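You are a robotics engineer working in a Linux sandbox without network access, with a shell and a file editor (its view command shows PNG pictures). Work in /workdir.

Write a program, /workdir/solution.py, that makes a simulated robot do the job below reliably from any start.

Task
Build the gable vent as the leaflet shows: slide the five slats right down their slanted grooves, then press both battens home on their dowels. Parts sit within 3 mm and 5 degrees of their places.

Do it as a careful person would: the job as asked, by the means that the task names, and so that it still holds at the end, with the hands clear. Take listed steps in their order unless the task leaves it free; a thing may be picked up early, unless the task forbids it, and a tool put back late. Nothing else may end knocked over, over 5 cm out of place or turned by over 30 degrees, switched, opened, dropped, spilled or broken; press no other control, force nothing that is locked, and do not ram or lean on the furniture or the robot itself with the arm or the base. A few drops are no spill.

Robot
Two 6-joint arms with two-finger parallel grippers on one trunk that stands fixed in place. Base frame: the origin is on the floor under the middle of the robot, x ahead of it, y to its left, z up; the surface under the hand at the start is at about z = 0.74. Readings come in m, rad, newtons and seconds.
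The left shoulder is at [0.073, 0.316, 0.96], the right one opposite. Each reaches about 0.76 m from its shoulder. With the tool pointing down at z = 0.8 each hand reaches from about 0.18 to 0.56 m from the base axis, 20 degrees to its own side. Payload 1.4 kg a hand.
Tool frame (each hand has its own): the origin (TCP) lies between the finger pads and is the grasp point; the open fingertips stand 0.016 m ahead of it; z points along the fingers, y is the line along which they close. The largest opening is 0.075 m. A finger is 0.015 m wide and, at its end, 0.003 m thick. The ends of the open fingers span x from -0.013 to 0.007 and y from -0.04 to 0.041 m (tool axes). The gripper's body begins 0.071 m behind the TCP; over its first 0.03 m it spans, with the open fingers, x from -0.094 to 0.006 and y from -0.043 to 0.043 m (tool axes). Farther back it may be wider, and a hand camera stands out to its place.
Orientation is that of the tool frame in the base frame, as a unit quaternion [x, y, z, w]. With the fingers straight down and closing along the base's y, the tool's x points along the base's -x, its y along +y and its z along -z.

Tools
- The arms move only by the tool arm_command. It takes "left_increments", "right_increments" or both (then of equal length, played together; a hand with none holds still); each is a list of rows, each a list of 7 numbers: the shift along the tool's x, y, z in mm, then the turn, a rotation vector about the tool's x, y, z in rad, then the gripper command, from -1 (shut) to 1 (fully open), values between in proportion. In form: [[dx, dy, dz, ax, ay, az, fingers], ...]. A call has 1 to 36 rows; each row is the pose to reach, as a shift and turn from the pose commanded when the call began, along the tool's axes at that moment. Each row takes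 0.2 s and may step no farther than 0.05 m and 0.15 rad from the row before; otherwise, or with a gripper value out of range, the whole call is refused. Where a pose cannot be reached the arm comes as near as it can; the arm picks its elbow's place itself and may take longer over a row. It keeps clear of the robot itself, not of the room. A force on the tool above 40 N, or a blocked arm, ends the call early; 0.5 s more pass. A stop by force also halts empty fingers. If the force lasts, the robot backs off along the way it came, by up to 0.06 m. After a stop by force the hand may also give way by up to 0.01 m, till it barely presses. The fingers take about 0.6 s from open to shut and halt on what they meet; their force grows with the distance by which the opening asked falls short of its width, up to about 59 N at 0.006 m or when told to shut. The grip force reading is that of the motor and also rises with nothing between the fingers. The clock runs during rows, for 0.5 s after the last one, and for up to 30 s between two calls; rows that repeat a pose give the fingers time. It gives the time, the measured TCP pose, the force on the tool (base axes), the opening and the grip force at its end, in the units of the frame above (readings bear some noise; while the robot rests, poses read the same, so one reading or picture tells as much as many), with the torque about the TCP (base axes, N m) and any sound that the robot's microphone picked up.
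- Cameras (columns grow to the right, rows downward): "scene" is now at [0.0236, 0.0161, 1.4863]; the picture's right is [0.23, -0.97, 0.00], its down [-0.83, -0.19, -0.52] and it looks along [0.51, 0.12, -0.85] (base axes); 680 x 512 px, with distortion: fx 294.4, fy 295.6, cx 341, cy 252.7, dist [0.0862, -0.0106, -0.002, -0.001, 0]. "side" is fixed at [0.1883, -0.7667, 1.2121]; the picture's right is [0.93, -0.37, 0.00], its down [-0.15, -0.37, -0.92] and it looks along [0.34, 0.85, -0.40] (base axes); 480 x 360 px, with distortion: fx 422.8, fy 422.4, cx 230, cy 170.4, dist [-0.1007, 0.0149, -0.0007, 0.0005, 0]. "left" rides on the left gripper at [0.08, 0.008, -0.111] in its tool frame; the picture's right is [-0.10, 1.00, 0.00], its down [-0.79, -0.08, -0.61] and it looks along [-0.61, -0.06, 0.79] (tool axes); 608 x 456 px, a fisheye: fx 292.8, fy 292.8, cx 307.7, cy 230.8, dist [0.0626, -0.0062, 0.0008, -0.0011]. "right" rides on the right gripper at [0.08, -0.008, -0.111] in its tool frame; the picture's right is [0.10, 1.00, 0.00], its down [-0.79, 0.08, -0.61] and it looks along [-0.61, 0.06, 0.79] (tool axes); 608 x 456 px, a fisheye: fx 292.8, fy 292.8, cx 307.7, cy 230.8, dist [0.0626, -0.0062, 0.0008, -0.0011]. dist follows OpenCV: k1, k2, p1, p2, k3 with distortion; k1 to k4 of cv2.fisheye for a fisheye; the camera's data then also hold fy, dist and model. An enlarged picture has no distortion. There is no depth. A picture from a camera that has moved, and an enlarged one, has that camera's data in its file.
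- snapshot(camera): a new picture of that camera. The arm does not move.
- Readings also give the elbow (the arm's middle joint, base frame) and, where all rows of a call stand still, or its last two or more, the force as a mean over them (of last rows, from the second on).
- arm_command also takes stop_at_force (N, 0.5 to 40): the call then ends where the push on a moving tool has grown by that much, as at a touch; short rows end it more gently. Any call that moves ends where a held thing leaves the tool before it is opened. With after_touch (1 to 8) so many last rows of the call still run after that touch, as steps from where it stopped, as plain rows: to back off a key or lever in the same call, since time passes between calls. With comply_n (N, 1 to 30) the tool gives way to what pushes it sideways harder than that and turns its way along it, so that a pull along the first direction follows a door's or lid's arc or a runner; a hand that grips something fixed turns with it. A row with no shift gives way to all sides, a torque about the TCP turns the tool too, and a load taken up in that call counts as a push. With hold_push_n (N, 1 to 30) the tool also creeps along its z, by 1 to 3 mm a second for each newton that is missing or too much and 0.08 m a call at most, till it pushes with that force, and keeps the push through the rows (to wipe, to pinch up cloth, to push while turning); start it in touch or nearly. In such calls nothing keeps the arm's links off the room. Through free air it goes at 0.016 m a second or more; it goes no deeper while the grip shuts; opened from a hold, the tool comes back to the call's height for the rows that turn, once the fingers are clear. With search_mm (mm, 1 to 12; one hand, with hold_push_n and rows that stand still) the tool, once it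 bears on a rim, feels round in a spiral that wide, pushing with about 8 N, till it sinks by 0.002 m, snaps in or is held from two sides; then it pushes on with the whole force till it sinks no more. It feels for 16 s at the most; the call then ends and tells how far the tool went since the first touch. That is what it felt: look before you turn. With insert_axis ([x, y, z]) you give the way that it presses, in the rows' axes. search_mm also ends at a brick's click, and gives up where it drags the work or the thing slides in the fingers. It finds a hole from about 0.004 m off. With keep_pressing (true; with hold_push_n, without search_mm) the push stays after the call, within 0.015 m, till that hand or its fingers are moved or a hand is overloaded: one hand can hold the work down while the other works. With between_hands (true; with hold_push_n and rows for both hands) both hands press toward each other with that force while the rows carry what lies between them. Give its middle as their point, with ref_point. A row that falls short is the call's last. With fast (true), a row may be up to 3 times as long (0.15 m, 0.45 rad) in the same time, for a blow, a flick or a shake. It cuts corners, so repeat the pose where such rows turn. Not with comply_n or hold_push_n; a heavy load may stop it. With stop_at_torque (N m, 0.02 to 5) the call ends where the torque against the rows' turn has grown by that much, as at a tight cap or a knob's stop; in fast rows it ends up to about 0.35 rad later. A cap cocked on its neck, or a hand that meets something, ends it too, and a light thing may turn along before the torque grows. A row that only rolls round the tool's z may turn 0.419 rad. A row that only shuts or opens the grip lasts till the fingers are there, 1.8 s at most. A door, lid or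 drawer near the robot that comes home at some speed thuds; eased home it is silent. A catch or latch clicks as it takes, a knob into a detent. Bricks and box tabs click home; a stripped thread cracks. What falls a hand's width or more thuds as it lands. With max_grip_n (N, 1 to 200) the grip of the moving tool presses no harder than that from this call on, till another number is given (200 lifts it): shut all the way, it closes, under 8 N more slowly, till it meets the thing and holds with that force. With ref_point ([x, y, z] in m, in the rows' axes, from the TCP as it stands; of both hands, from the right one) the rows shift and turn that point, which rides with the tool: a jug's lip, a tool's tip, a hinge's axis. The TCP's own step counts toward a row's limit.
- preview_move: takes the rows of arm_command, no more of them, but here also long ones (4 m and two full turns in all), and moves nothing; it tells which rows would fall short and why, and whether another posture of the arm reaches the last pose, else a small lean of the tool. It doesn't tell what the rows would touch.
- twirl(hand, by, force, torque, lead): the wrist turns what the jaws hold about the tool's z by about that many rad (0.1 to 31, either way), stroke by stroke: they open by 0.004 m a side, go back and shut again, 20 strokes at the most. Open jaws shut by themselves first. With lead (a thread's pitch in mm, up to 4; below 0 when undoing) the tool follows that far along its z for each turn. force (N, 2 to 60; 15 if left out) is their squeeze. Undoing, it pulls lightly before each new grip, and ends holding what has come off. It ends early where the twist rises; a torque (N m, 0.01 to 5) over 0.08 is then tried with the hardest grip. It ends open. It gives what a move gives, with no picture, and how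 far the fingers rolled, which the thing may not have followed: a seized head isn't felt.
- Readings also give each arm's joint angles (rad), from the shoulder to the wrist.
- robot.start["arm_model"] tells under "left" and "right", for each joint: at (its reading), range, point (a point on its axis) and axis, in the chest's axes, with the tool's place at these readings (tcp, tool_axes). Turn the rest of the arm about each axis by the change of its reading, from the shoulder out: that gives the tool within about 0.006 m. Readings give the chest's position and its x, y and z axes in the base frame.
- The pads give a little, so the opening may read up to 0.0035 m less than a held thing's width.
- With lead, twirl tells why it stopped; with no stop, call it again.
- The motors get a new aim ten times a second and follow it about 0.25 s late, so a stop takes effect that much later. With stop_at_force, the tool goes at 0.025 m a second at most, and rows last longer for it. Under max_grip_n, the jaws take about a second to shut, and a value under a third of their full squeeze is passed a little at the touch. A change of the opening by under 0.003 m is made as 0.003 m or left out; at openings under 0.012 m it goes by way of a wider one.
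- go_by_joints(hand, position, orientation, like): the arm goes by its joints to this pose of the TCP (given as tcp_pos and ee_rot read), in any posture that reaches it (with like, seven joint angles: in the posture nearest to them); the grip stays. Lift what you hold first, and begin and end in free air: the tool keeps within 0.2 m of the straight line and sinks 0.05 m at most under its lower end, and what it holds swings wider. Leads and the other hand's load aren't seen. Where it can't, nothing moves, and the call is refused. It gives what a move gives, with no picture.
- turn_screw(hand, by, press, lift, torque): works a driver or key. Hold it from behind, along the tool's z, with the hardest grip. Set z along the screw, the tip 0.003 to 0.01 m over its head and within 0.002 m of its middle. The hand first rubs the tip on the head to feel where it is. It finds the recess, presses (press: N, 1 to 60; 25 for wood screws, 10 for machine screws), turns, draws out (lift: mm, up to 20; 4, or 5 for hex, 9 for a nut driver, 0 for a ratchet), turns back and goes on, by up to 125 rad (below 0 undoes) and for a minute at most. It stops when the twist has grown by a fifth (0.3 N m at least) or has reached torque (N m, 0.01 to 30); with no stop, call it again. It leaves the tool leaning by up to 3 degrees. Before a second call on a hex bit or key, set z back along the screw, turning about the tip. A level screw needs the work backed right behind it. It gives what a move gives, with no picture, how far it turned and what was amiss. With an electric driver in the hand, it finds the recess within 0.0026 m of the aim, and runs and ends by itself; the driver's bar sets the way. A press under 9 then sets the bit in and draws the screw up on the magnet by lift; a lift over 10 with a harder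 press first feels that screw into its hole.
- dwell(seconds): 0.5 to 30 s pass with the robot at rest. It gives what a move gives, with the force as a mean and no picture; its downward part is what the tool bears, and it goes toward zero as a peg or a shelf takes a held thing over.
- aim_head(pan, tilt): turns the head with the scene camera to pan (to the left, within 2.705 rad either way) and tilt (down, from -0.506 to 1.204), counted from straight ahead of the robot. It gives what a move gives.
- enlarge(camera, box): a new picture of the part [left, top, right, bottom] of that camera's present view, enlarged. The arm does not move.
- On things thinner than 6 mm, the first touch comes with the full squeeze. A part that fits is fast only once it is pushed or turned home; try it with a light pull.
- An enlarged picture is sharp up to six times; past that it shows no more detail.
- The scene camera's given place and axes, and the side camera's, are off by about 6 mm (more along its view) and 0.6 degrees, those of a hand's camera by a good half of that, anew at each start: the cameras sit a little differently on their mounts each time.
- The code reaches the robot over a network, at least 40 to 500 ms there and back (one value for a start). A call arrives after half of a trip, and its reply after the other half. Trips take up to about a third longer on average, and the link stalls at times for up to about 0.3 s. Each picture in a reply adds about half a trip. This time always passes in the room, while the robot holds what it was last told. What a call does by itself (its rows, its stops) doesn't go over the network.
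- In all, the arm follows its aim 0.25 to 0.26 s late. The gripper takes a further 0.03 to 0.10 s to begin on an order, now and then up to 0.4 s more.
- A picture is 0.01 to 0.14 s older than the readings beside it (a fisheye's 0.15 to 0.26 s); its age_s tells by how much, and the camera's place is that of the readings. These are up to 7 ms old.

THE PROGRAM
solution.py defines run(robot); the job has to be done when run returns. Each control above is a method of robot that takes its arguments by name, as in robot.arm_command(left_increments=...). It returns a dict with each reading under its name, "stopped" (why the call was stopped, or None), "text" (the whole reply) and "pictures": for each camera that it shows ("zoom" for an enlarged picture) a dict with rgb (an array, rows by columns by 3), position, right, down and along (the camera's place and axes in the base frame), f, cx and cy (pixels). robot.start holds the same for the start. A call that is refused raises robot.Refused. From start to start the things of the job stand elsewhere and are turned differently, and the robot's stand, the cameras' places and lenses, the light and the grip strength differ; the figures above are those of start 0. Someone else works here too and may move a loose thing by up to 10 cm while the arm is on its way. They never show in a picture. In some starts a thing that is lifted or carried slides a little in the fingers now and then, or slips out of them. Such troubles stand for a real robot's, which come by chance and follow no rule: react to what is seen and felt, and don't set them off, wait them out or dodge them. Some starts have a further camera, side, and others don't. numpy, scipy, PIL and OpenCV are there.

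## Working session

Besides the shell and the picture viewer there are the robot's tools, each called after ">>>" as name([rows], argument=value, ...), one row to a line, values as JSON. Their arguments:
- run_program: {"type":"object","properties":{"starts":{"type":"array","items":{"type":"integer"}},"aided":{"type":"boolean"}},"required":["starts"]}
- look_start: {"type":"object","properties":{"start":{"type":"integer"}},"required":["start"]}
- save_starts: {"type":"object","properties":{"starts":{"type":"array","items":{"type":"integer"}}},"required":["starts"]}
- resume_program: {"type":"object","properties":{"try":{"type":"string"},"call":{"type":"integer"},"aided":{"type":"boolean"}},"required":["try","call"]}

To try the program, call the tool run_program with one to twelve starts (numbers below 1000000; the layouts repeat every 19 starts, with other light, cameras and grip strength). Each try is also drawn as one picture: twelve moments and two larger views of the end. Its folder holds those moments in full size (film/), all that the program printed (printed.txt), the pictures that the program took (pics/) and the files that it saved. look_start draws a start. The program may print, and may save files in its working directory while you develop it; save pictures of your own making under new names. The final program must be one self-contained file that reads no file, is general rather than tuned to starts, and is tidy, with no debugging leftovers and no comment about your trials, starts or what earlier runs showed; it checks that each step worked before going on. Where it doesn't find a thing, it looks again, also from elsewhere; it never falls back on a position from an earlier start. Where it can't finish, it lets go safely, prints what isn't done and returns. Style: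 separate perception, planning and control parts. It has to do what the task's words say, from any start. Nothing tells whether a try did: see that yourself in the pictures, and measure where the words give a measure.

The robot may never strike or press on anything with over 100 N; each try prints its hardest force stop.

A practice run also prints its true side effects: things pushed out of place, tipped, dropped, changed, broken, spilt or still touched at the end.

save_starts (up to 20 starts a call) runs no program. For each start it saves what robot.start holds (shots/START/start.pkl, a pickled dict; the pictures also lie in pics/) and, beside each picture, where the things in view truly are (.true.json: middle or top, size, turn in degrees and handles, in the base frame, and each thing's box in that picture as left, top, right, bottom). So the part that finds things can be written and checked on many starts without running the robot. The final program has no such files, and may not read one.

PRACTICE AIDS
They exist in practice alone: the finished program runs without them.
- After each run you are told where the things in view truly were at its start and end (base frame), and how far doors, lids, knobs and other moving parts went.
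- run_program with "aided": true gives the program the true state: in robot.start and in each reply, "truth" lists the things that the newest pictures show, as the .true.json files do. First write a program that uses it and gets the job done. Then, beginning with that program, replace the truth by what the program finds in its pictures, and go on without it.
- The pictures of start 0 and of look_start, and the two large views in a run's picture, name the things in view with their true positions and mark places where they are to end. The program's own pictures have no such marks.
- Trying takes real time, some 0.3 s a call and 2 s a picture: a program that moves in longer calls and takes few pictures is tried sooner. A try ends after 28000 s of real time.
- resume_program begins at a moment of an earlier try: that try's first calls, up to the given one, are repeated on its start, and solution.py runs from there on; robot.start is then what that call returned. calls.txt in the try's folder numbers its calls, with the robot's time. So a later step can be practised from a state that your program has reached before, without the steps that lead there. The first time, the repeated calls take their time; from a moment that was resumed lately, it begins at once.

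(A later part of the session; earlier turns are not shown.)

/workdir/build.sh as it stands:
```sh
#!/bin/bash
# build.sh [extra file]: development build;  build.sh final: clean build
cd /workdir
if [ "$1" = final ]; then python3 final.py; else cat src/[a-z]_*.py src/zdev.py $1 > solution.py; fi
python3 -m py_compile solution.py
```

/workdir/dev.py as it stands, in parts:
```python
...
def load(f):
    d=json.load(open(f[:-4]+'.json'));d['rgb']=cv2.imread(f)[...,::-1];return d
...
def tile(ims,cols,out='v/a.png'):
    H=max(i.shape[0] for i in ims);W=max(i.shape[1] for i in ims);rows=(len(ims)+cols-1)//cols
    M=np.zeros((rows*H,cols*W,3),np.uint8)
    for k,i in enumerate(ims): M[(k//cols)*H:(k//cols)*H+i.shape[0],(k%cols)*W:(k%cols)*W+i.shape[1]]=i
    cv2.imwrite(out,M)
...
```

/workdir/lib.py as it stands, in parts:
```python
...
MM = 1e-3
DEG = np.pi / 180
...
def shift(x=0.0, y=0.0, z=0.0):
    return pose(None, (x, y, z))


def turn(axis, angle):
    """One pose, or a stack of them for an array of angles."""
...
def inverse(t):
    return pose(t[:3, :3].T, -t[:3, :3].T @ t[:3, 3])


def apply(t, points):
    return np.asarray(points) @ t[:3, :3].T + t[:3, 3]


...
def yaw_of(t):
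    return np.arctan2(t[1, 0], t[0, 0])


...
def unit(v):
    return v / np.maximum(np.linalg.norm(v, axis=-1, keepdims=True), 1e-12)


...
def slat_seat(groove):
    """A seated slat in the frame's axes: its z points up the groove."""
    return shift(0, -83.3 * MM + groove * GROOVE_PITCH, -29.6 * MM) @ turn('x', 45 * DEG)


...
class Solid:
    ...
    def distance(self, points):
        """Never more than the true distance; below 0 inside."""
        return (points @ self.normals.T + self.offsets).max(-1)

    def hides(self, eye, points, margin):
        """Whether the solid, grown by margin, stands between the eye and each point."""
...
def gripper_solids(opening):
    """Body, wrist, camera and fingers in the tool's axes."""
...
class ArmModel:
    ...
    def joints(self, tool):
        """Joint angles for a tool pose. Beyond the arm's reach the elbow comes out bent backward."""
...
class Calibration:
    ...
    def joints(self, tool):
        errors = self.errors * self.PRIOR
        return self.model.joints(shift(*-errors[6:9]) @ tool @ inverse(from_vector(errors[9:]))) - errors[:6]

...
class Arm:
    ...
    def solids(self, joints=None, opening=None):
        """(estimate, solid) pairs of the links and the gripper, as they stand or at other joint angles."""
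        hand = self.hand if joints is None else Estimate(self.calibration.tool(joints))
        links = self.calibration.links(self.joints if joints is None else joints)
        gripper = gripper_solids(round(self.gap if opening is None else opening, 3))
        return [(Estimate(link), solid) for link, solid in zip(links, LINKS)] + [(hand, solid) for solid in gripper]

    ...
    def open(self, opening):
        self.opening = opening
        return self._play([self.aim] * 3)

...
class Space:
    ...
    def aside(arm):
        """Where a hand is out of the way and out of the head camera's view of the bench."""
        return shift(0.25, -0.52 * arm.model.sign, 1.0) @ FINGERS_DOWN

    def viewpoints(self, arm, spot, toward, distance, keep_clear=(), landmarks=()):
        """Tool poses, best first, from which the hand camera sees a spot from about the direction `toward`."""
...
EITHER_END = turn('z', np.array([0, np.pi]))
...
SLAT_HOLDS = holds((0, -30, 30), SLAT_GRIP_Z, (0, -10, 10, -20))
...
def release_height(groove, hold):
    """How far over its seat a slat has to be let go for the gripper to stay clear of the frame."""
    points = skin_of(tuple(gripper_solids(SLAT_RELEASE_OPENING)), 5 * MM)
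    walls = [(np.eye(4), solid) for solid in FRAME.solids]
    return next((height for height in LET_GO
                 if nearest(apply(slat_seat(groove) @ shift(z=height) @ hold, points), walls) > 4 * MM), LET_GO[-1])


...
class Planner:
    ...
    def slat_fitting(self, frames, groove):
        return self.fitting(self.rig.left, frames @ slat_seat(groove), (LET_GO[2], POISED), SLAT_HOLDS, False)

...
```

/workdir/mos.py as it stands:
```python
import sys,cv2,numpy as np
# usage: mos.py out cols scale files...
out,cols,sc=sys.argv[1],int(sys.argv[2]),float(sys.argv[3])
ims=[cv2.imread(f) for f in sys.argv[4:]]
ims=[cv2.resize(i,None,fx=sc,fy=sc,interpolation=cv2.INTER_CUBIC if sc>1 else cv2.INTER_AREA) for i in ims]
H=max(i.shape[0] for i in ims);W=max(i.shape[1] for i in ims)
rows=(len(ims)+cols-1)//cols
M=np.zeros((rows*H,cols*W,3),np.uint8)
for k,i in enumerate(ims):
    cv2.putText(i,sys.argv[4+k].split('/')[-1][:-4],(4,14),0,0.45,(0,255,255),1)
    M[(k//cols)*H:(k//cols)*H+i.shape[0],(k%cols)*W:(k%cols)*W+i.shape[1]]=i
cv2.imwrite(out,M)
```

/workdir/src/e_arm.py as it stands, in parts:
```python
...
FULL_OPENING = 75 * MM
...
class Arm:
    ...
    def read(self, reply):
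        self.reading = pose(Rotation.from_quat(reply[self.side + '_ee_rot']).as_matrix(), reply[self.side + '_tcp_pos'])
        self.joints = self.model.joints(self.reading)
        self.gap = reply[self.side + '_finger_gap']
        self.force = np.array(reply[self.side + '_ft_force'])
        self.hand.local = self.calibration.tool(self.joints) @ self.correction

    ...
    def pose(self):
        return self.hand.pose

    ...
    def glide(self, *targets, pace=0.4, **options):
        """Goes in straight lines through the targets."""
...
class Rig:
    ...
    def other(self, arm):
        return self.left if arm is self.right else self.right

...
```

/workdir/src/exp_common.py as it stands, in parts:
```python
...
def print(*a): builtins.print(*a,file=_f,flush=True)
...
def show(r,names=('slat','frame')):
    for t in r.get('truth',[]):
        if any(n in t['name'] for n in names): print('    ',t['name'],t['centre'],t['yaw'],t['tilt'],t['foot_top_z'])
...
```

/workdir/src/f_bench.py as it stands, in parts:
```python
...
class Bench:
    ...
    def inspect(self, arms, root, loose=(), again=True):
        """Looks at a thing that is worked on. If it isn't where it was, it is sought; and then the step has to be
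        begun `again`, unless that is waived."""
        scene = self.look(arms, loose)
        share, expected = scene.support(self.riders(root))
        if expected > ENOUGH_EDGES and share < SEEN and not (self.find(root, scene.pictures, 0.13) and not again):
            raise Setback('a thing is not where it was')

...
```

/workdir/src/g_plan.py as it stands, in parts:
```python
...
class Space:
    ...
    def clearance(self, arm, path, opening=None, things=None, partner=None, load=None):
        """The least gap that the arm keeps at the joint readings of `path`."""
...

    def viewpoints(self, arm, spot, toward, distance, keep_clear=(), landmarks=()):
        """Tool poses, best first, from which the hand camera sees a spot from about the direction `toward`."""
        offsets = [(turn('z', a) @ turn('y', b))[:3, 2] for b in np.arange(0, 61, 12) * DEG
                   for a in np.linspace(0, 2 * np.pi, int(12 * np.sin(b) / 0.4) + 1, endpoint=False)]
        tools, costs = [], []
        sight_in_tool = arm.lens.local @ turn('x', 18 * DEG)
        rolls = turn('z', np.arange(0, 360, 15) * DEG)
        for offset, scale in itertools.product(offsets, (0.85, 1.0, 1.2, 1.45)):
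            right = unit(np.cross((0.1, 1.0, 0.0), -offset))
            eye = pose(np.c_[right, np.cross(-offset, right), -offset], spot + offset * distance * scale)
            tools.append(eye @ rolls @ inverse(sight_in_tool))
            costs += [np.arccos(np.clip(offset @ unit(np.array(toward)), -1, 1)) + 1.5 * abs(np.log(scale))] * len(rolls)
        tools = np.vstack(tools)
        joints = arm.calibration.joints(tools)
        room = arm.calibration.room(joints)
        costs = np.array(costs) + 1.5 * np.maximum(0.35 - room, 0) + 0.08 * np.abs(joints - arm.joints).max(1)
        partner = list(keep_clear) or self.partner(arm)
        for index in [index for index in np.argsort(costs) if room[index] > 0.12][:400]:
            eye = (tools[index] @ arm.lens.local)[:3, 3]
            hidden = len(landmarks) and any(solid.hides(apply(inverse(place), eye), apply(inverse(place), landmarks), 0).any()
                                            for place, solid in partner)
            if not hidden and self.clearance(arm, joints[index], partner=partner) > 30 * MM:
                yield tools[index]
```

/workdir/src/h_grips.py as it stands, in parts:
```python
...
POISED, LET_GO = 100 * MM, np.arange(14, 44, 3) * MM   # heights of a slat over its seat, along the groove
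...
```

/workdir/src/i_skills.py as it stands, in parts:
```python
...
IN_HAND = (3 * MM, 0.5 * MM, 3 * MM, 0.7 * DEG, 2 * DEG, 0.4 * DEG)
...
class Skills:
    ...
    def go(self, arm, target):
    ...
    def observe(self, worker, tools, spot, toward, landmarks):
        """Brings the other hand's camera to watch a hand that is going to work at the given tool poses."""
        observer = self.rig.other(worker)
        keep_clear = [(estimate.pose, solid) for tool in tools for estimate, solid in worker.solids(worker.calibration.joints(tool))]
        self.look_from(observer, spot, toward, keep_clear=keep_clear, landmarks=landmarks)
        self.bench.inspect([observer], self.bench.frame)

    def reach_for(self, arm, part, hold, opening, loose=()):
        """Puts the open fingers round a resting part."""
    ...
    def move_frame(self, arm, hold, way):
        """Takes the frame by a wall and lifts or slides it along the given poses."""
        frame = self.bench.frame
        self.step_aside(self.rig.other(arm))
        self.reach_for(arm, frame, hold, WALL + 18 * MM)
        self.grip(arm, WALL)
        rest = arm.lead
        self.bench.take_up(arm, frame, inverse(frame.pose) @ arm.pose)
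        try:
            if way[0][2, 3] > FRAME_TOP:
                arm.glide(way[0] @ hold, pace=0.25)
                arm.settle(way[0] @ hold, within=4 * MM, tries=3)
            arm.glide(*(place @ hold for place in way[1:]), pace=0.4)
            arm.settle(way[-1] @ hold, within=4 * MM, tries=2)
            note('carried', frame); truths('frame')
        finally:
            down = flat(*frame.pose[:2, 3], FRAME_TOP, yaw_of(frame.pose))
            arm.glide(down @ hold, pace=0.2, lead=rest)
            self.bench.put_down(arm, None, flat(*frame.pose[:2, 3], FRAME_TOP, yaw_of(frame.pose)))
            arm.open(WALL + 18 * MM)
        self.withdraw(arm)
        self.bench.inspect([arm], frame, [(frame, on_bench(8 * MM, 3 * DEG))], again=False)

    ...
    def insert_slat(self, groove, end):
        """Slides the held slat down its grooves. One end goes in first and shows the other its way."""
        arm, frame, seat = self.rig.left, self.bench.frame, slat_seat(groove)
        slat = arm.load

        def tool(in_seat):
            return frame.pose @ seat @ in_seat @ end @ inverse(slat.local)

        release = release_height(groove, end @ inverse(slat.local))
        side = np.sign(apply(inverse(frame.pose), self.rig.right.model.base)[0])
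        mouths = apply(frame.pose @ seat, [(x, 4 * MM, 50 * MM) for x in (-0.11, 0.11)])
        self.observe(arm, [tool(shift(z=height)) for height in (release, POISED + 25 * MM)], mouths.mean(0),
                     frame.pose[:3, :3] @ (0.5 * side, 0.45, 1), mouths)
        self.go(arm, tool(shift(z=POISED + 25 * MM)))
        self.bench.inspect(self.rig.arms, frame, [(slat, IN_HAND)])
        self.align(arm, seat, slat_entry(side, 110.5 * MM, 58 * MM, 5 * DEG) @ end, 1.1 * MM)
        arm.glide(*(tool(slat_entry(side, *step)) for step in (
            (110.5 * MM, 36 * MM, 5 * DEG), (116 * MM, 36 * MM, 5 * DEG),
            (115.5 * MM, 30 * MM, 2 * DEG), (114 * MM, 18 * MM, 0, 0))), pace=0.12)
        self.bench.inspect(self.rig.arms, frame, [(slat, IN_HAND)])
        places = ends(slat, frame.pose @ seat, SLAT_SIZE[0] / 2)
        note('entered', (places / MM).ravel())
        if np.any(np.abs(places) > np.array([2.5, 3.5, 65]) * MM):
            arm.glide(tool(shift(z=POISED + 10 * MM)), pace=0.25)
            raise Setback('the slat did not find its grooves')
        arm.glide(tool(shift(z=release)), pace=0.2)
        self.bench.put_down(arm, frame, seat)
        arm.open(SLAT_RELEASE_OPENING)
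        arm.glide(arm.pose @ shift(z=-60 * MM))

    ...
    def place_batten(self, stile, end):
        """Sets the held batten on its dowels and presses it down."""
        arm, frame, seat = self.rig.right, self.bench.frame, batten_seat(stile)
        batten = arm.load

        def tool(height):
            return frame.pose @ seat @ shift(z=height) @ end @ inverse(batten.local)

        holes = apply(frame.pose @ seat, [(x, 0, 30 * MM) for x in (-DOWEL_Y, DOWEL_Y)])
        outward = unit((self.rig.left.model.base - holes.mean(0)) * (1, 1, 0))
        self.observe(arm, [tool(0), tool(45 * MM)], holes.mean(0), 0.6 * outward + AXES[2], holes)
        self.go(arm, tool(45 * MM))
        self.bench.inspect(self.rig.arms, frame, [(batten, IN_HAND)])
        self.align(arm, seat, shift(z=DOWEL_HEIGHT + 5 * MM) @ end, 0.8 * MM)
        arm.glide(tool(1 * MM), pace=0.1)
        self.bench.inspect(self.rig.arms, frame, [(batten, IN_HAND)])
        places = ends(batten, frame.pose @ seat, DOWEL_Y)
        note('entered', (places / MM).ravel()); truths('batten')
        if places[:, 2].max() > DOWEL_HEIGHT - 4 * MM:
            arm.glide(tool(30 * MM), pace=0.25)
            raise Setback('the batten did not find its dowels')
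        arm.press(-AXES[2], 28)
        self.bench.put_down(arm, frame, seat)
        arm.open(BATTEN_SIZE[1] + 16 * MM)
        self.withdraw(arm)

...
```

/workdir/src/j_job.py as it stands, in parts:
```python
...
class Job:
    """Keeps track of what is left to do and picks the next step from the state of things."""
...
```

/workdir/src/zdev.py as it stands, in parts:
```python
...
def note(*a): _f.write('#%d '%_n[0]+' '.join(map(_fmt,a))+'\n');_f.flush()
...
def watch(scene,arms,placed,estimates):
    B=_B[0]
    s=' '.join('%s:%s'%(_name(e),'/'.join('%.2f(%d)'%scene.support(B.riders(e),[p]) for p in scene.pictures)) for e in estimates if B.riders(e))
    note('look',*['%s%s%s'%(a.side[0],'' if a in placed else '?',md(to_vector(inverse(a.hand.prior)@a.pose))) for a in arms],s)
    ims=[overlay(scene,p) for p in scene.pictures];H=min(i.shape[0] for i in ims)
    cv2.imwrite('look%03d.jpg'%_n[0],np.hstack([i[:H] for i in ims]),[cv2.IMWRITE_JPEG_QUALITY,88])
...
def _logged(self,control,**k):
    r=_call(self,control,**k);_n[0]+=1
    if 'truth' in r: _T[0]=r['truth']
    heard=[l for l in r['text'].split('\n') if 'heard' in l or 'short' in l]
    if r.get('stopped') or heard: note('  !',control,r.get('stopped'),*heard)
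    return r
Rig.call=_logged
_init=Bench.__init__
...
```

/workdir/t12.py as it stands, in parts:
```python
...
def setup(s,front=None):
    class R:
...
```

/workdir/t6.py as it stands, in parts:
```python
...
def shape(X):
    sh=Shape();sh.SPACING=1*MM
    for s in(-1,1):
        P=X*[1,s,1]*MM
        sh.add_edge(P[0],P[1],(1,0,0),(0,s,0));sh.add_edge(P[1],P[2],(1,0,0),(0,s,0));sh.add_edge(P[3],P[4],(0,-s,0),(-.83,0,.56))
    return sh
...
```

```bash
cd /workdir; cut -c1-190 runs/015_start1/out.txt
```

```text
#8 find frame@(496,-68,804|-81.9) 0.965 [0.9 0.96 0.52 0.5 0.49 0.49 0.47 0.48 0.63 0.58]
#8 find rack@(551,268,787|-67.8) 0.96 [0.96 0.5 0.55 0.75 0.51]
#8 find batten0@(502,-427,748|11.4) 0.96 [0.93 0.96 0.57 0.62 0.61]
#8 find batten1@(508,-290,748|-8.9) 0.932 [0.93 0.57 0.62 0.54 0.49]
#8 front 0.276 [frame@(500,-72,804|-82.1) rack@(551,267,787|-67.8) batten0@(502,-427,748|11.4) batten1@(508,-290,748|-8.9)]
#8    truth vent frame [0.495, -0.068, 0.779] -82 0
#8    truth cedar batten [0.503, -0.286, 0.748] 81 0
#8    truth cedar batten [0.498, -0.423, 0.748] -79 0
#11 look l[-6.  -2.6  3.3 -0.  -0.7  0.1] frame:0.95(131) rack:0.88(108) batten0:0.97(46) batten1:0.90(46)
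#13 look l[ 4.3 -1.2  0.3  0.3  0.5  0.1] frame:0.93(20) rack:0.90(155)
#15 look r[-5.1 -9.8  1.8  3.1  1.2 -2.7] frame:0.92(141) rack:0.87(162) batten0:0.95(32) batten1:0.93(36)
#17 look r[-5.3  3.6 -0.5 -0.7 -0.5 -0.4] frame:0.95(102) rack:0.83(96) batten0:0.86(39) batten1:0.92(44)
#17 frame move 0.706 0.706 None
#20 look l[-2.8 -0.7 -2.   0.1  0.3  0.1] rack:0.92(121) frame:0.90(35)
#21     glide l 5 [ 1.5  0.1 -1.   0.   0.1 -0.2] [-0.3  0.   1.4] room 0.48
#22 look l[-0.8 -0.9 -0.1  0.1  0.   0.1] slat1:0.76(14) frame:0.92(27) rack:0.88(104)
#23     glide l 1 [ 1.1  0.6  1.2  0.1  0.2  0.2] [-2.   0.3  0.1] room 0.48
#25     glide l 8 [-4.2 11.7 -1.4 -2.2 -0.8  0.2] [ 2.5  0.8 -0.2] room 0.75
#26     glide l 1 [-3.3  2.8 -0.8 -0.9 -0.3  0.1] [ 2.8  0.4 -0.4] room 0.73
#27     glide l 1 [-0.6 -0.4 -0.  -0.  -0.2  0. ] [ 3.2 -1.5  0.1] room 0.72
#29     glide l 4 [ 3.8 -5.   1.3  0.9  0.8 -0.1] [ 1.1  0.7 -0.3] room 0.50
#30 look l[ 0.1 -0.2  0.7 -0.3 -0.1 -0. ] rack:0.88(123)
#30 rack -0.11 -0.107 rack@(452,227,787|-68.1)
#30    truth slat rack [0.447, 0.232, 0.757] -68 0
#30 take slat 0.171 [   0.    0.   31.    0.  170.    0.]
#32 look l[-0.3 -0.3 -0.2  0.1 -0.   0. ] rack:0.89(115) frame:0.92(55)
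#33     glide l 5 [ 1.3 -2.9 -1.6  0.   0.2  0.3] [-0.8  1.1  0.2] room 0.42
#34 look l[ 1.2  0.4  0.2  0.1 -0.  -0.1] slat4:0.80(14) frame:0.92(43) rack:0.84(90)
#35     glide l 1 [-0.1  0.3  1.9  0.3 -0.   0.2] [-2.9  0.4 -0.2] room 0.40
#36     glide l 1 [-0.1  0.8  0.7 -0.1  0.1 -0.1] [ 2.1  0.7 -1.6] room 0.41
#38     glide l 8 [ 0.6  0.8  2.9  0.1  0.1 -0. ] [ 1.6  0.1 -0.7] room 0.23
#41 look r[ 3.5  3.6  3.4 -0.  -0.6 -0.1] frame:0.92(138) rack:0.92(133)
#44 look l[ 2.7 -2.6  1.4  0.1  0.3  0.5] r[-0.3  1.  -0.1 -0.   0.1  0.1] slat4:0.99(10)/0.86(31) frame:0.92(62)/0.90(102) rack:0.00(0)/0.88(86)
#45     glide l 2 [-2.1  1.1  0.  -0.2 -0.7 -0.5] [-1.8  2.1 -0.1] room 0.47
#46     glide l 1 [ 0.7  0.4  0.8 -0.2  0.5 -0.1] [-2.3  4.1 -1.2] room 0.45
#47     glide l 1 [ 1.  -0.8  0.5  0.2  0.1  0.1] [ 2.9 -4.2  0. ] room 0.47
#48     glide l 1 [ 0.5 -1.6  0.1  0.1  0.2 -0. ] [ 1.5 -1.  -0.3] room 0.47
#50 look l[-0.4 -0.8  0.1 -0.  -0.1  0.1] r[-0.   0.1  0.3  0.2 -0.  -0. ] slat4:0.99(10)/0.90(34) frame:0.90(56)/0.90(95) rack:0.00(0)/0.89(84)
#50 align [ 0.3 -2.7 -0.2  0.3 -2.   0.7]
#51     glide l 1 [ 0.3 -0.5 -0.6  0.1 -0.1  0. ] [ 0.6 -1.5 -1.5] room 0.48
#53 look l[-0.9 -0.7 -0.5 -0.  -0.   0.1] r[ 0.1  0.4  0.3 -0.1 -0.1  0. ] slat4:0.99(10)/0.87(34) frame:0.89(56)/0.90(96) rack:0.00(0)/0.89(83)
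#53 align [ 0.6 -1.8  1.3  0.6 -1.1  1. ]
#54     glide l 1 [ 0.3 -0.5  0.4  0.1 -0.   0.1] [-0.4  0.8 -0.9] room 0.48
#56 look l[-0.   0.1 -0.   0.  -0.1 -0. ] r[ 0.  -0.1 -0.   0.2  0.1 -0. ] slat4:0.99(10)/0.90(34) frame:0.91(55)/0.91(95) rack:0.00(0)/0.87(78)
#56 align [-0.5 -0.4 -0.4 -0.5 -0.4 -1. ]
#57     glide l 6 [-0.8  1.5 -2.9  0.3  0.   0.1] [ 0.  -0.8 -0.7] room 0.54
#59 look l[ 0.2  0.  -0.3  0.2  0.  -0.1] r[ 0.3  0.  -0.1 -0.  -0.   0. ] slat4:0.99(11)/0.90(30) frame:0.90(44)/0.90(88) rack:0.00(0)/0.84(54)
#59 entered [-0.1  0.8 56.6 -0.1  1.3 56.7]
#60     glide l 3 [ 0.6 -0.2 -1.1 -0.1 -0.1 -0.1] [-2.3  1.1 -0.7] room 0.42
#62     glide l 4 [-0.9  2.6  0.9 -0.2  0.2 -0.1] [ 2.4 -0.8 -0.8] room 0.66
#64 look l[ 1.6  1.5  0.7 -0.1  0.2 -0.1] r[-0.5 -0.5 -0.7 -0.2 -0.   0.1] slat4:0.99(16)/0.96(15) frame:0.93(66)/0.89(112) rack:0.00(0)/0.85(49)
#64 seated 4 [ 0.5 -0.1]
#64    truth seat [-1.1 -0.3  0.5] 45
#64 take slat 0.167 [   0.    0.   31.    0.  170.    0.]
#66 look l[-0.7 -0.1 -0.7 -0.1  0.   0. ] rack:0.84(97) frame:0.91(42)
#67     glide l 5 [-2.6 -0.4 -0.5  0.3  0.2  0.5] [ 1.6  0.6  0.5] room 0.59
#68 look l[ 0.3  0.6  0.3 -0.  -0.  -0.1] slat3:0.87(23) frame:0.92(32) rack:0.84(80)
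#69     glide l 1 [ 1.2 -0.5  1.7  0.1  0.1  0. ] [-0.1 -0.5  1.1] room 0.63
#70     glide l 1 [-0.8 -0.6  0.3  0.2 -0.1 -0.1] [ 0.9 -0.9 -0.5] room 0.62
#72     glide l 8 [ 1.5 -0.5  4.4  0.3  0.2 -0. ] [ 0.2  0.3 -1.8] room 0.30
#74 look r[ 0.3 -0.4  1.5 -0.1 -0.  -0.3] frame:0.92(158) rack:0.88(102)
#77 look l[ 1.4 -0.1  0.7 -0.   0.2  0.2] r[-0.4  0.8 -0.2  0.1  0.  -0.1] slat3:0.99(11)/0.86(32) frame:0.89(89)/0.92(130) rack:0.00(0)/0.87(63) batten1:0.86(14)/0.98(6)
#78     glide l 2 [-0.4  1.2 -0.3 -0.2  0.1 -0.3] [-0.4  2.  -0.8] room 0.63
#79     glide l 1 [ 0.7 -0.2  0.5  0.  -0.  -0. ] [-0.1 -0.4 -0.9] room 0.64
#81 look l[-0.8 -1.7 -0.4 -0.1 -0.2  0. ] r[ 0.2  0.8  0.3  0.1 -0.   0. ] slat3:0.98(11)/0.87(33) frame:0.91(85)/0.91(126) rack:0.00(0)/0.83(63)
#81 align [ 0.5 -2.2  0.3  0.5 -2.1  0. ]
#82     glide l 1 [-0.8 -0.6 -0.6 -0.1 -0.1 -0.1] [-1.   0.  -1.3] room 0.64
#83     glide l 1 [ 0.1  0.7 -0.6  0.1  0.1  0.2] [ 0.4  0.  -1.1] room 0.63
#85 look l[-0.1  0.  -0.1 -0.1 -0.1 -0.1] r[ 0.   0.  -0.1 -0.   0.  -0. ] slat3:0.98(11)/0.90(33) frame:0.89(85)/0.91(126) rack:0.00(0)/0.85(60)
#85 align [-0.2  0.2  0.5 -0.2  1.1  0.8]
#87     glide l 6 [-0.1  0.7 -2.1  0.1 -0.   0. ] [ 1.4 -0.9 -0.2] room 0.73
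#89 look l[-0.1  0.3 -0.   0.1  0.   0.1] r[ 0.3 -0.2  0.   0.   0.   0. ] slat3:0.99(11)/0.90(29) frame:0.93(74)/0.92(114) rack:0.00(0)/0.79(32)
#89 entered [-0.3  0.5 55.4 -0.3  1.  53.7]
#90     glide l 3 [ 1.  -0.   0.6  0.2 -0.2 -0. ] [-1.6  0.9 -0.1] room 0.63
#92     glide l 4 [-0.3  2.   0.8 -1.  -0.  -0.2] [ 2.5 -1.6 -1.1] room 0.82
#94 look l[ 1.5  1.3  0.8 -0.1  0.1 -0.1] r[-0.3 -0.3 -0.6 -0.1  0.   0.1] slat3:0.99(16)/0.97(15) frame:0.95(87)/0.91(140) rack:0.00(0)/0.85(33)
#94 seated 3 [ 0.2  0.1]
#94    truth seat [-1.4  0.1  0.1] 45
#94 take slat 0 [   0.    0.   31.    0.  180.    0.]
#96 look l[-1.  -0.1 -0.  -0.2 -0.1 -0.1] rack:0.87(70) frame:0.86(21)
#97     glide l 5 [ 0.1 -1.4 -0.8  0.2  0.1  0.2] [ 0.1  0.   0.3] room 0.59
#98 look l[ 0.4 -0.3  0.7  0.1  0.  -0. ] slat2:0.80(14) rack:0.86(60)
#99     glide l 1 [ 0.5 -0.9  1.1  0.4  0.2  0.1] [-2.3  0.1  0.8] room 0.61
#101     glide l 8 [-0.7  2.   0.9 -0.1 -0.2  0.1] [ 1.1 -0.4 -1. ] room 0.29
#101 SETBACK the right camera finds no place to look from
#101 SETBACK the right camera finds no place to look from
#101 SETBACK the right camera finds no place to look from
#101 SETBACK the right camera finds no place to look from
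```

```bash
cd /workdir; cat >> src/zdev.py <<'E'
_recover=Job.recover
def _recover2(self,*a,**k):
    r=self.rig.robot;self.rig.robot=None;w=self.bench.wide_view;self.bench.wide_view=None
    class P(pickle._Pickler):
        def persistent_id(s,o): return ('cls',o.__name__) if isinstance(o,type) and o.__name__ in globals() and globals()[o.__name__] is o and o.__module__==Job.__module__ else None
    try: P(open('state%03d.pkl'%_n[0],'wb'),2).dump(self)
    except Exception as e: note('pickle failed',e)
    self.rig.robot=r;self.bench.wide_view=w
    return _recover(self,*a,**k)
Job.recover=_recover2
E
cat >> dev.py <<'E'
import lib
lib.note=lambda *a:None;lib.truths=lambda *a:None;lib.watch=lambda *a:None
def state(f):
    class U(pickle._Unpickler):
        def persistent_load(s,p): return getattr(lib,p[1])
        def load_newobj(s):
            args=s.stack.pop();cls=s.stack.pop();s.append(cls.__new__(cls,*args))
    return U(open(f,'rb')).load()
def f(a): return '(%.0f,%.0f,%.0f|%.0f)'%(*(a[:3,3]*1000),yaw_of(a)/DEG)
E
cat > t14.py <<'E'
from t12 import *
rig,B,S,P=setup(1);L,R=rig.left,rig.right
for a in rig.arms: a.joints=a.calibration.joints(S.aside(a));a.hand.local=S.aside(a)
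F=B.frame.pose
for groove in (4,3,2,1,0):
  for hi in (0,1,2):
    hold=SLAT_HOLDS[0][hi];seat=slat_seat(groove)
    c=P.slat_fitting(F[None],groove)[0,hi];end=EITHER_END[np.argmin(c)]
    rel=release_height(groove,end@hold)
    tools=[F@seat@shift(z=h)@end@hold for h in (rel,.125)]
    kc=[(e.pose,s) for t in tools for e,s in L.solids(L.calibration.joints(t),.009)]
    mouths=apply(F@seat,[(x,.004,.05) for x in(-.11,.11)]);t0=time.time()
    v=list(itertools.islice(S.viewpoints(R,mouths.mean(0),F[:3,:3]@(.5,.45,1),.27,kc,mouths),6))
    print(groove,hi,c,rel,len(v),[np.round(apply(inverse(F),(t@R.lens.local)[:3,3])*1000) for t in v[:1]],'%.1fs'%(time.time()-t0))
E
python3 t14.py
```

```text
4 0 [inf inf] 0.014 0 [] 0.4s
4 1 [0.17  inf] 0.014 1 [array([236.,  18., 225.])] 0.4s
4 2 [inf inf] 0.014 2 [array([213., -43., 225.])] 0.6s
3 0 [0.24  inf] 0.014 0 [] 0.5s
3 1 [0.17  inf] 0.014 3 [array([236., -28., 225.])] 0.5s
3 2 [inf inf] 0.014 0 [] 0.6s
2 0 [ 0. inf] 0.014 0 [] 0.7s
2 1 [0.17  inf] 0.014 3 [array([240.,  -8., 225.])] 0.7s
2 2 [inf inf] 0.014 0 [] 0.5s
1 0 [ 0. inf] 0.014 0 [] 0.7s
1 1 [0.17  inf] 0.014 3 [array([240., -54., 225.])] 0.7s
1 2 [inf inf] 0.014 0 [] 0.5s
0 0 [ 0. inf] 0.041 0 [] 0.9s
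0 1 [0.17  inf] 0.041 4 [array([177., -44., 271.])] 0.9s
0 2 [0.68  inf] 0.041 0 [] 0.9s
```

View /workdir/runs/015_start1/look056.jpg

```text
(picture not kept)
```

```bash
cd /workdir; python3 - <<'E'
p='src/g_plan.py';s=open(p).read()
a=s.index("    def viewpoints(")
s=s[:a]+'''    def viewpoints(self, arm, spot, toward, distance, keep_clear=(), landmarks=()):
        """Tool poses, best first, from which the hand camera sees a spot from about the direction `toward`."""
        partner = list(keep_clear) or self.partner(arm)
        offsets = np.array([(turn('z', a) @ turn('y', b))[:3, 2] for b in np.arange(0, 61, 12) * DEG
                            for a in np.linspace(0, 2 * np.pi, int(12 * np.sin(b) / 0.4) + 1, endpoint=False)])
        scales = np.repeat((0.85, 1.0, 1.2, 1.45), len(offsets))
        offsets = np.tile(offsets, (4, 1))
        right = unit(np.cross((0.1, 1.0, 0.0), -offsets))
        eyes = np.array([pose(np.c_[r, np.cross(-o, r), -o], spot + o * distance * s) for r, o, s in zip(right, offsets, scales)])
        costs = np.arccos(np.clip(offsets @ unit(np.array(toward)), -1, 1)) + 1.5 * np.abs(np.log(scales))
        for landmark in landmarks:
            costs += 0.3 * np.any([solid.hides(apply(inverse(place), landmark), apply(inverse(place), eyes[:, :3, 3]), 0)
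                                   for place, solid in partner], 0)
        glances = [(18, 0), (30, 0), (8, 0), (22, -18), (22, 18)]   # how far the spot lies over and beside the picture's middle
        mounts = np.array([inverse(arm.lens.local @ turn('x', up * DEG) @ turn('y', side * DEG)) for up, side in glances])
        tools = eyes[:, None, None] @ turn('z', np.arange(0, 360, 15) * DEG)[:, None] @ mounts
        costs = np.broadcast_to(costs[:, None, None] + 0.15 * (np.arange(len(glances)) > 0), tools.shape[:3]).ravel()
        tools = tools.reshape(-1, 4, 4)
        joints = arm.calibration.joints(tools)
        room = arm.calibration.room(joints)
        costs = costs + 1.5 * np.maximum(0.35 - room, 0) + 0.08 * np.abs(joints - arm.joints).max(1)
        order = np.argsort(np.where(room > 0.12, costs, np.inf))[:min(3000, (room > 0.12).sum())]
        corners = np.vstack([solid.corners for solid in gripper_solids(FULL_OPENING)[::2]])[::3]
        corners = (tools[order, :3] @ np.c_[corners, np.ones(len(corners))].T).transpose(0, 2, 1)
        roomy = np.all([solid.distance(apply(inverse(place), corners)).min(1) > 40 * MM for place, solid in partner], 0)
        for index in order[roomy][:300]:
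            if self.clearance(arm, joints[index], partner=partner) > 20 * MM:
                yield tools[index]
'''
open(p,'w').write(s)
E
python3 t14.py
```

```text
4 0 [inf inf] 0.014 6 [array([240.,  84., 225.])] 0.2s
4 1 [0.17  inf] 0.014 6 [array([196.,  27., 189.])] 0.2s
4 2 [inf inf] 0.014 6 [array([110.,  66., 255.])] 0.2s
3 0 [0.24  inf] 0.014 6 [array([ 52.,   2., 273.])] 0.2s
3 1 [0.17  inf] 0.014 6 [array([200.,  35., 189.])] 0.2s
3 2 [inf inf] 0.014 6 [array([190.,  29., 271.])] 0.2s
2 0 [ 0. inf] 0.014 6 [array([110., -26., 255.])] 0.2s
2 1 [0.17  inf] 0.014 6 [array([ 98.,  25., 255.])] 0.2s
2 2 [inf inf] 0.014 6 [array([190., -17., 271.])] 0.2s
1 0 [ 0. inf] 0.014 6 [array([ 98., -21., 255.])] 0.2s
1 1 [0.17  inf] 0.014 6 [array([147., -10., 227.])] 0.2s
1 2 [inf inf] 0.014 6 [array([190., -63., 271.])] 0.3s
0 0 [ 0. inf] 0.041 6 [array([147., -56., 227.])] 0.3s
0 1 [0.17  inf] 0.041 6 [array([147., -56., 227.])] 0.2s
0 2 [0.68  inf] 0.041 3 [array([274., -54., 171.])] 0.7s
```

```bash
cd /workdir; ./build.sh; cat > show.sh <<'E'
#!/bin/bash
# show.sh run [from call] : condensed log
f=$(ls -d /workdir/runs/$1* | tail -1)/out.txt
grep -v -E "^#[0-9]+ (look|    glide|align)" $f | awk -v n=${2:-0} '{c=substr($1,2)+0; if(c>=n)print}' | cut -c1-${3:-150}
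E
chmod +x show.sh
```

```text
(no output)
```

>>> run_program(starts=[1], aided=true)

```text
start 1: the program ran to its end; ended at 545 s after 288 calls; force stops 2, the hardest at 40 N; side effects: none; picture: runs/016_start1/film.png
truly, at the start (base frame, m): vent frame middle [0.495, -0.068, 0.779], turned -82.0 degrees; cedar slat middle [0.443, 0.23, 0.787], turned -68.0 degrees; cedar slat middle [0.494, 0.251, 0.787], turned -68.0 degrees; cedar slat middle [0.545, 0.272, 0.787], turned -68.0 degrees; cedar slat middle [0.596, 0.293, 0.787], turned -68.0 degrees; cedar slat middle [0.647, 0.314, 0.787], turned -68.0 degrees; cedar batten middle [0.503, -0.286, 0.748], turned 81.0 degrees; cedar batten middle [0.498, -0.423, 0.748], turned -79.0 degrees; slat rack middle [0.545, 0.272, 0.757], turned -68.0 degrees
truly, at the end (base frame, m): vent frame middle [0.495, -0.067, 0.779], turned -82.0 degrees; cedar slat middle [0.412, -0.079, 0.774], turned -82.0 degrees; cedar slat middle [0.457, -0.072, 0.774], turned -82.0 degrees; cedar slat middle [0.503, -0.066, 0.774], turned -82.0 degrees; cedar slat middle [0.548, -0.06, 0.774], turned -82.0 degrees; cedar slat middle [0.594, -0.053, 0.774], turned -82.0 degrees; cedar batten middle [0.478, 0.052, 0.812], turned 98.0 degrees; cedar batten middle [0.511, -0.186, 0.812], turned -82.0 degrees
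```

```bash
cd /workdir; ./show.sh 016 60
```

```text
#61 seated 4 [ 0.1  0.5]
#61    truth seat [-1.1 -0.3  0.5] 45
#61 take slat 0.167 [   0.    0.   31.    0.  170.    0.]
#83 entered [-1.9 -0.2 52.7 -1.9  0.2 53.7]
#88 seated 3 [ 0.2  1. ]
#88    truth seat [ 0.6 -0.1  0.2] 45
#88 take slat 0 [   0.    0.   31.    0.  180.    0.]
#111 entered [  3.6   0.1  54.8   3.6   0.1  52.9]
#112 SETBACK the slat did not find its grooves
#126 entered [-1.7 -0.4 53.  -1.7  0.9 54.4]
#131 seated 2 [ 0.9  1. ]
#131    truth seat [-0.9 -0.3  0.4] 45
#131 take slat 0 [   0.    0.   31.    0.  180.    0.]
#155 entered [ 0.1 -0.  53.   0.1  1.  53.1]
#160 seated 1 [ 0.4  1.1]
#160    truth seat [-1.2  0.1 -0. ] 45
#171 rack 0.107 -0.00358 rack@(549,267,787|-68.3)
#171    truth slat rack [0.541, 0.272, 0.757] -68 0
#171 take slat 0 [   0.    0.   31.    0.  180.    0.]
#204 entered [  6.    1.5  59.8   6.1   0.8  53.7]
#205 SETBACK the slat did not find its grooves
#218 entered [-1.3  0.4 54.1 -1.3  1.5 55.4]
#223 seated 0 [ 0.6  1.8]
#223    truth seat [-0.7 -0.2  0.4] 45
#223 take batten 0.4 [   0.    0.   13.    0.  156.    0.]
#250 entered [ 0.3 -0.8  9.   0.3  0.1  8.4]
#250    truth cedar batten [0.478, 0.051, 0.821] 98 1
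#250    truth cedar batten [0.498, -0.423, 0.748] -79 0
#251   ! arm_command None heard: snap
#252   ! arm_command stopped in row 1 (right hand): the force on the tool passed its limit at 40 N (the readings are from after the stop); the command
#255 pressed -1 [ 0.5  0.7]
#255    truth cedar batten [0.479, 0.052, 0.812] 98 0
#255    truth cedar batten [0.498, -0.423, 0.748] -79 0
#255 take batten 0.2 [   0.    0.   13.    0.  168.    0.]
#280 entered [  0.2   1.2  10.3   0.2   1.8   9.2]
#280    truth cedar batten [0.479, 0.052, 0.812] 98 0
#280    truth cedar batten [0.512, -0.186, 0.822] -82 0
#281   ! arm_command None heard: snap
#282   ! arm_command stopped in row 2 (right hand): the force on the tool passed its limit at 40 N (the readings are from after the stop); the command
#285 pressed 1 [ 0.3  0.6]
#285    truth cedar batten [0.478, 0.052, 0.812] 98 0
#285    truth cedar batten [0.511, -0.186, 0.812] -82 0
```

```bash
cd /workdir; sed -n '/^#23[0-9]/,/^#256/p' runs/016_start1/out.txt | cut -c1-420 | grep -v truth; python3 mos.py v/a.png 1 0.75 runs/016_start1/look111.jpg runs/016_start1/look204.jpg; grep -E "^#(10[5-9]|11[0-1]) " runs/016_start1/out.txt | cut -c1-200
```

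```text
#231     glide r 8 [ 3.1 -1.6  3.6  0.2  0.5  0.1] [ 0.8  0.5 -2.1] room 1.00
#234 look l[ 3.4  1.1  1.7  0.1  0.3 -0.1] frame:0.93(215) batten0:0.80(26)
#237 look l[ 0.2  0.1 -0.   0.1 -0.1 -0.1] r[ 1.5 -1.4  1.2  0.4  0.1  0.1] batten1:0.77(44)/0.83(22) frame:0.84(157)/0.93(122) batten0:0.91(15)/0.00(0)
#238     glide r 2 [ 1.  -0.2  0.4  0.5  0.4 -0.2] [ 0.4  0.4  0.5] room 0.40
#239     glide r 1 [ 2.2 -1.9  4.   0.3  0.4  0. ] [-6.7 -4.9 -1.9] room 0.43
#240     glide r 1 [-2.2  2.4 -3.3 -0.5 -0.5 -0. ] [-1.   0.1 -1.5] room 0.42
#241     glide r 1 [-1.2 -0.3 -0.8 -0.2 -0.3  0.3] [ 1.6 -0.2 -0.1] room 0.43
#243 look l[ 0.4 -0.6  0.3 -0.1 -0.1  0.1] r[ 0.4  0.8 -0.4  0.  -0.  -0.1] batten1:0.85(44)/0.86(22) frame:0.88(82)/0.93(125)
#243 align [-0.   0.6  1.9 -0.   0.6  1.2]
#244     glide r 1 [ 0.5  0.6 -0.5  0.   0.1 -0.1] [-0.3  0.2 -0.5] room 0.43
#245     glide r 1 [ 0.3 -0.4  0.2  0.2  0.1 -0. ] [-1.4 -1.6 -0.3] room 0.43
#247 look l[-0.1  0.2  0.1  0.1  0.   0. ] r[ 0.   0.6  0.  -0.1 -0.   0. ] batten1:0.85(44)/0.86(22) frame:0.92(77)/0.93(125)
#247 align [-0.3  0.4 -0.4 -0.3  0.5 -0.3]
#248     glide r 2 [-3.5  0.4 -6.1 -0.1 -0.2  0. ] [ 0.5  1.2  3.1] room 0.46
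#250 look l[ 0.3  0.1  0.2  0.  -0.   0. ] r[-0.2 -0.4 -0.7  0.1  0.1  0. ] batten1:0.87(43)/0.82(22) frame:0.95(58)/0.94(121)
#250 entered [ 0.3 -0.8  9.   0.3  0.1  8.4]
#251   ! arm_command None heard: snap
#252   ! arm_command stopped in row 1 (right hand): the force on the tool passed its limit at 40 N (the readings are from after the stop); the commanded pose is now the measured one
#253     glide r 5 [ 2.5  0.   2.7  0.1  0.3 -0.1] [ 2.6  2.4 -0.7] room 0.54
#255 look l[-0.   0.5 -0.4  0.  -0.1 -0.1] r[-0.3 -1.6  1.3 -0.  -0.1  0.1] batten1:0.86(44)/0.91(24) frame:0.93(141)/0.93(154)
#255 pressed -1 [ 0.5  0.7]
#255 take batten 0.2 [   0.    0.   13.    0.  168.    0.]
#257 look r[-0.5  1.7  0.5  0.1  0.   0.1] batten0:0.84(24) frame:0.84(131)
#258     glide r 5 [ 1.2  0.8 -2.  -0.2 -0.2 -0.4] [-0.5 -0.1  0.3] room 0.88
#259 look r[-0.9 -1.1 -0.9  0.1  0.1  0.1] frame:0.85(107) batten0:0.88(16)
#260     glide r 1 [ 2.5  1.2 -0.  -0.2  0.5  0.1] [-1.6  0.5  0.1] room 0.89
#261     glide r 1 [-0.2 -0.3  0.4 -0.1  0.1 -0.1] [-2.1  0.5 -0.2] room 0.89
#263     glide r 8 [ 0.1  1.2  4.9 -0.   0.3 -0.1] [-0.4 -0.4 -2.1] room 0.59
#265 look l[-0.7  2.8  0.7  0.3 -0.4 -0.1] frame:0.92(171)
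#268 look l[-0.1  0.3 -0.  -0.  -0.1 -0.1] r[ 0.  -1.  -0.1 -0.1  0.2  0.2] batten0:0.91(36)/0.86(13) frame:0.92(171)/0.87(127)
#269     glide r 2 [ 2.7 -0.2  0.8 -0.1  0.4  0.3] [-2.2 -0.1 -0.6] room 0.65
#270     glide r 1 [ 0.8  0.2 -0.   0.2  0.1 -0.2] [-0.9 -1.4  0.3] room 0.65
#271     glide r 1 [-0.4 -0.6  0.2  0.  -0.   0.1] [-1.9 -1.4 -0.8] room 0.65
#273 look l[-0.1  0.4  0.6  0.1 -0.1  0.1] r[ 0.1  1.6  0.3  0.2 -0.2 -0.1] batten0:0.89(43)/0.87(13) frame:0.87(145)/0.88(130)
#273 align [ 0.8  2.  -0.3  0.8  1.6 -0.8]
#274     glide r 1 [-2.1  0.2 -0.9 -0.1 -0.3  0. ] [ 1.3  1.3 -0.2] room 0.64
#275     glide r 1 [ 0.7 -0.1  0.3  0.1  0.1  0.1] [ 2.5  0.5 -0.6] room 0.64
#277 look l[ 0.   0.1  0.2  0.1 -0.   0. ] r[ 0.3  0.3  0.4  0.  -0.1 -0. ] batten0:0.90(43)/0.86(13) frame:0.86(146)/0.88(131)
#277 align [-0.8 -0.  -1.4 -0.8  0.6 -0.6]
#278     glide r 2 [-1.5  0.9 -7.5 -0.1 -0.2  0.2] [ 0.3  0.6  2.6] room 0.69
#280 look l[-0.2  0.3  0.2  0.1 -0.1 -0. ] r[-0.4  0.4 -1.   0.   0.1  0.1] batten0:0.91(43)/0.87(13) frame:0.89(131)/0.87(127)
#280 entered [  0.2   1.2  10.3   0.2   1.8   9.2]
#281   ! arm_command None heard: snap
#282   ! arm_command stopped in row 2 (right hand): the force on the tool passed its limit at 40 N (the readings are from after the stop); the commanded pose is now the measured one
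#283     glide r 5 [ 2.4  0.2  6.8  0.2  0.2 -0.1] [-1.2 -0.2 -0.5] room 0.67
#285 look l[ 0.4 -0.6 -0.1 -0.1  0.1 -0. ] r[-0.1 -0.5  0.9 -0.1 -0.  -0. ] batten0:0.90(44)/0.88(24) frame:0.91(165)/0.86(160)
#285 pressed 1 [ 0.3  0.6]
#105     glide l 1 [ 0.1  0.2 -0.9 -0.2  0.1  0.1] [-1.3  2.6 -0.2] room 0.28
#107 look l[-0.2 -0.2  0.3 -0.1  0.1 -0.1] r[ 0.2 -0.3  0.4 -0.1 -0.   0. ] slat2:0.99(11)/0.74(23) frame:0.89(149)/0.82(150) batten0:0.00(0)/0.94(32) batten1:0.00(0)/0.95(31)
#107 align [ 1.2  0.   1.5  1.2  0.1  1.4]
#109     glide l 6 [-0.5  1.3  0.8  0.2  0.1 -0.3] [ 1.7 -2.8 -0.8] room 0.49
#111 look l[-1.3 -0.8 -0.9  0.   0.   0.3] r[-0.4 -0.5  0.2 -0.1  0.1 -0. ] slat2:1.00(11)/0.80(20) frame:0.93(106)/0.80(139) batten0:0.00(0)/0.95(32) batten1:0.00(0)/0.95(30)
#111 entered [  3.6   0.1  54.8   3.6   0.1  52.9]
```

View /workdir/v/a.png

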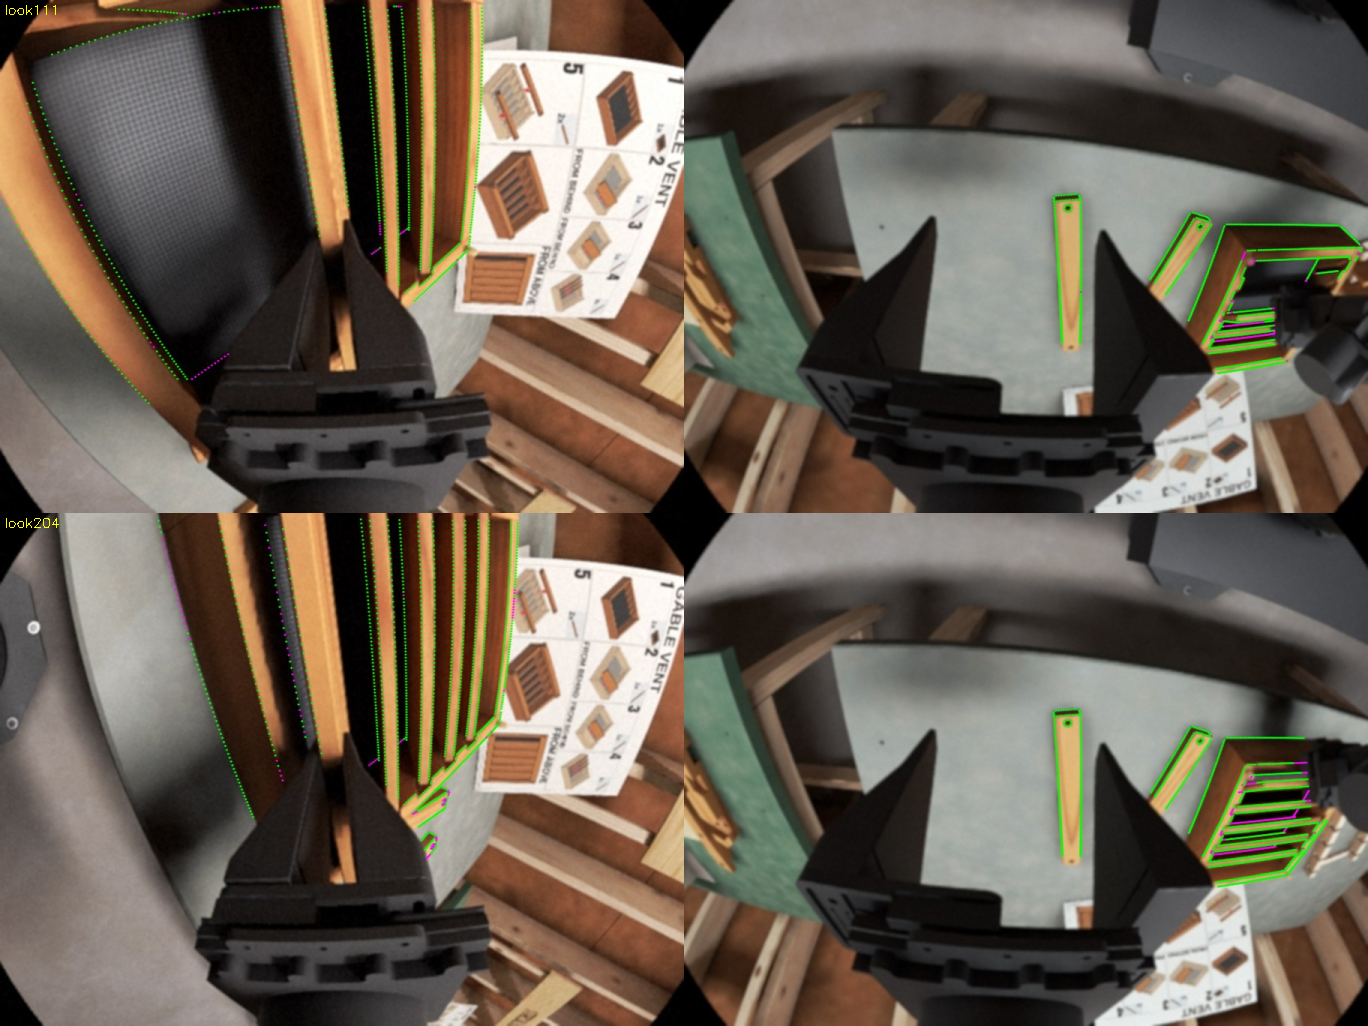

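```bash
cd /workdir; python3 - <<'E'
p='src/i_skills.py';s=open(p).read()
s=s.replace('''        """Brings the other hand's camera to watch a hand that is going to work at the given tool poses."""
        observer = self.rig.other(worker)
''','''        """Brings a hand to the first of the tool poses at which it is to work, and the other one's camera to watch."""
        observer = self.rig.other(worker)
        self.go(worker, tools[0])
''')
s=s.replace('''        self.bench.inspect([observer], self.bench.frame)

''','''        self.bench.inspect(self.rig.arms, self.bench.frame, [(worker.load, IN_HAND)] if worker.load else [])

''')
s=s.replace('''for height in (release, POISED + 25 * MM)], mouths''','''for height in (POISED + 25 * MM, release)], mouths''')
s=s.replace('''        self.go(arm, tool(shift(z=POISED + 25 * MM)))
        self.bench.inspect(self.rig.arms, frame, [(slat, IN_HAND)])
''','')
s=s.replace("[tool(0), tool(45 * MM)]","[tool(45 * MM), tool(0)]")
s=s.replace('''        self.go(arm, tool(45 * MM))
        self.bench.inspect(self.rig.arms, frame, [(batten, IN_HAND)])
''','')
s=s.replace("        arm.glide(tool(1 * MM), pace=0.1)","        rest = arm.lead\n        arm.glide(tool(-10 * MM), pace=0.1)")
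s=s.replace("arm.glide(tool(30 * MM), pace=0.25)","arm.glide(tool(30 * MM), pace=0.25, lead=rest)")
open(p,'w').write(s)
p='src/zdev.py';s=open(p).read()
s=s.replace("    return r\nRig.call","    if 'hold_push_n' in k: note('  press',r['text'].split('time_s')[0][:600].replace('\\n',' '),r['right_ft_force'],r['left_ft_force'])\n    return r\nRig.call")
open(p,'w').write(s)
E
./build.sh
```

```text
(no output)
```

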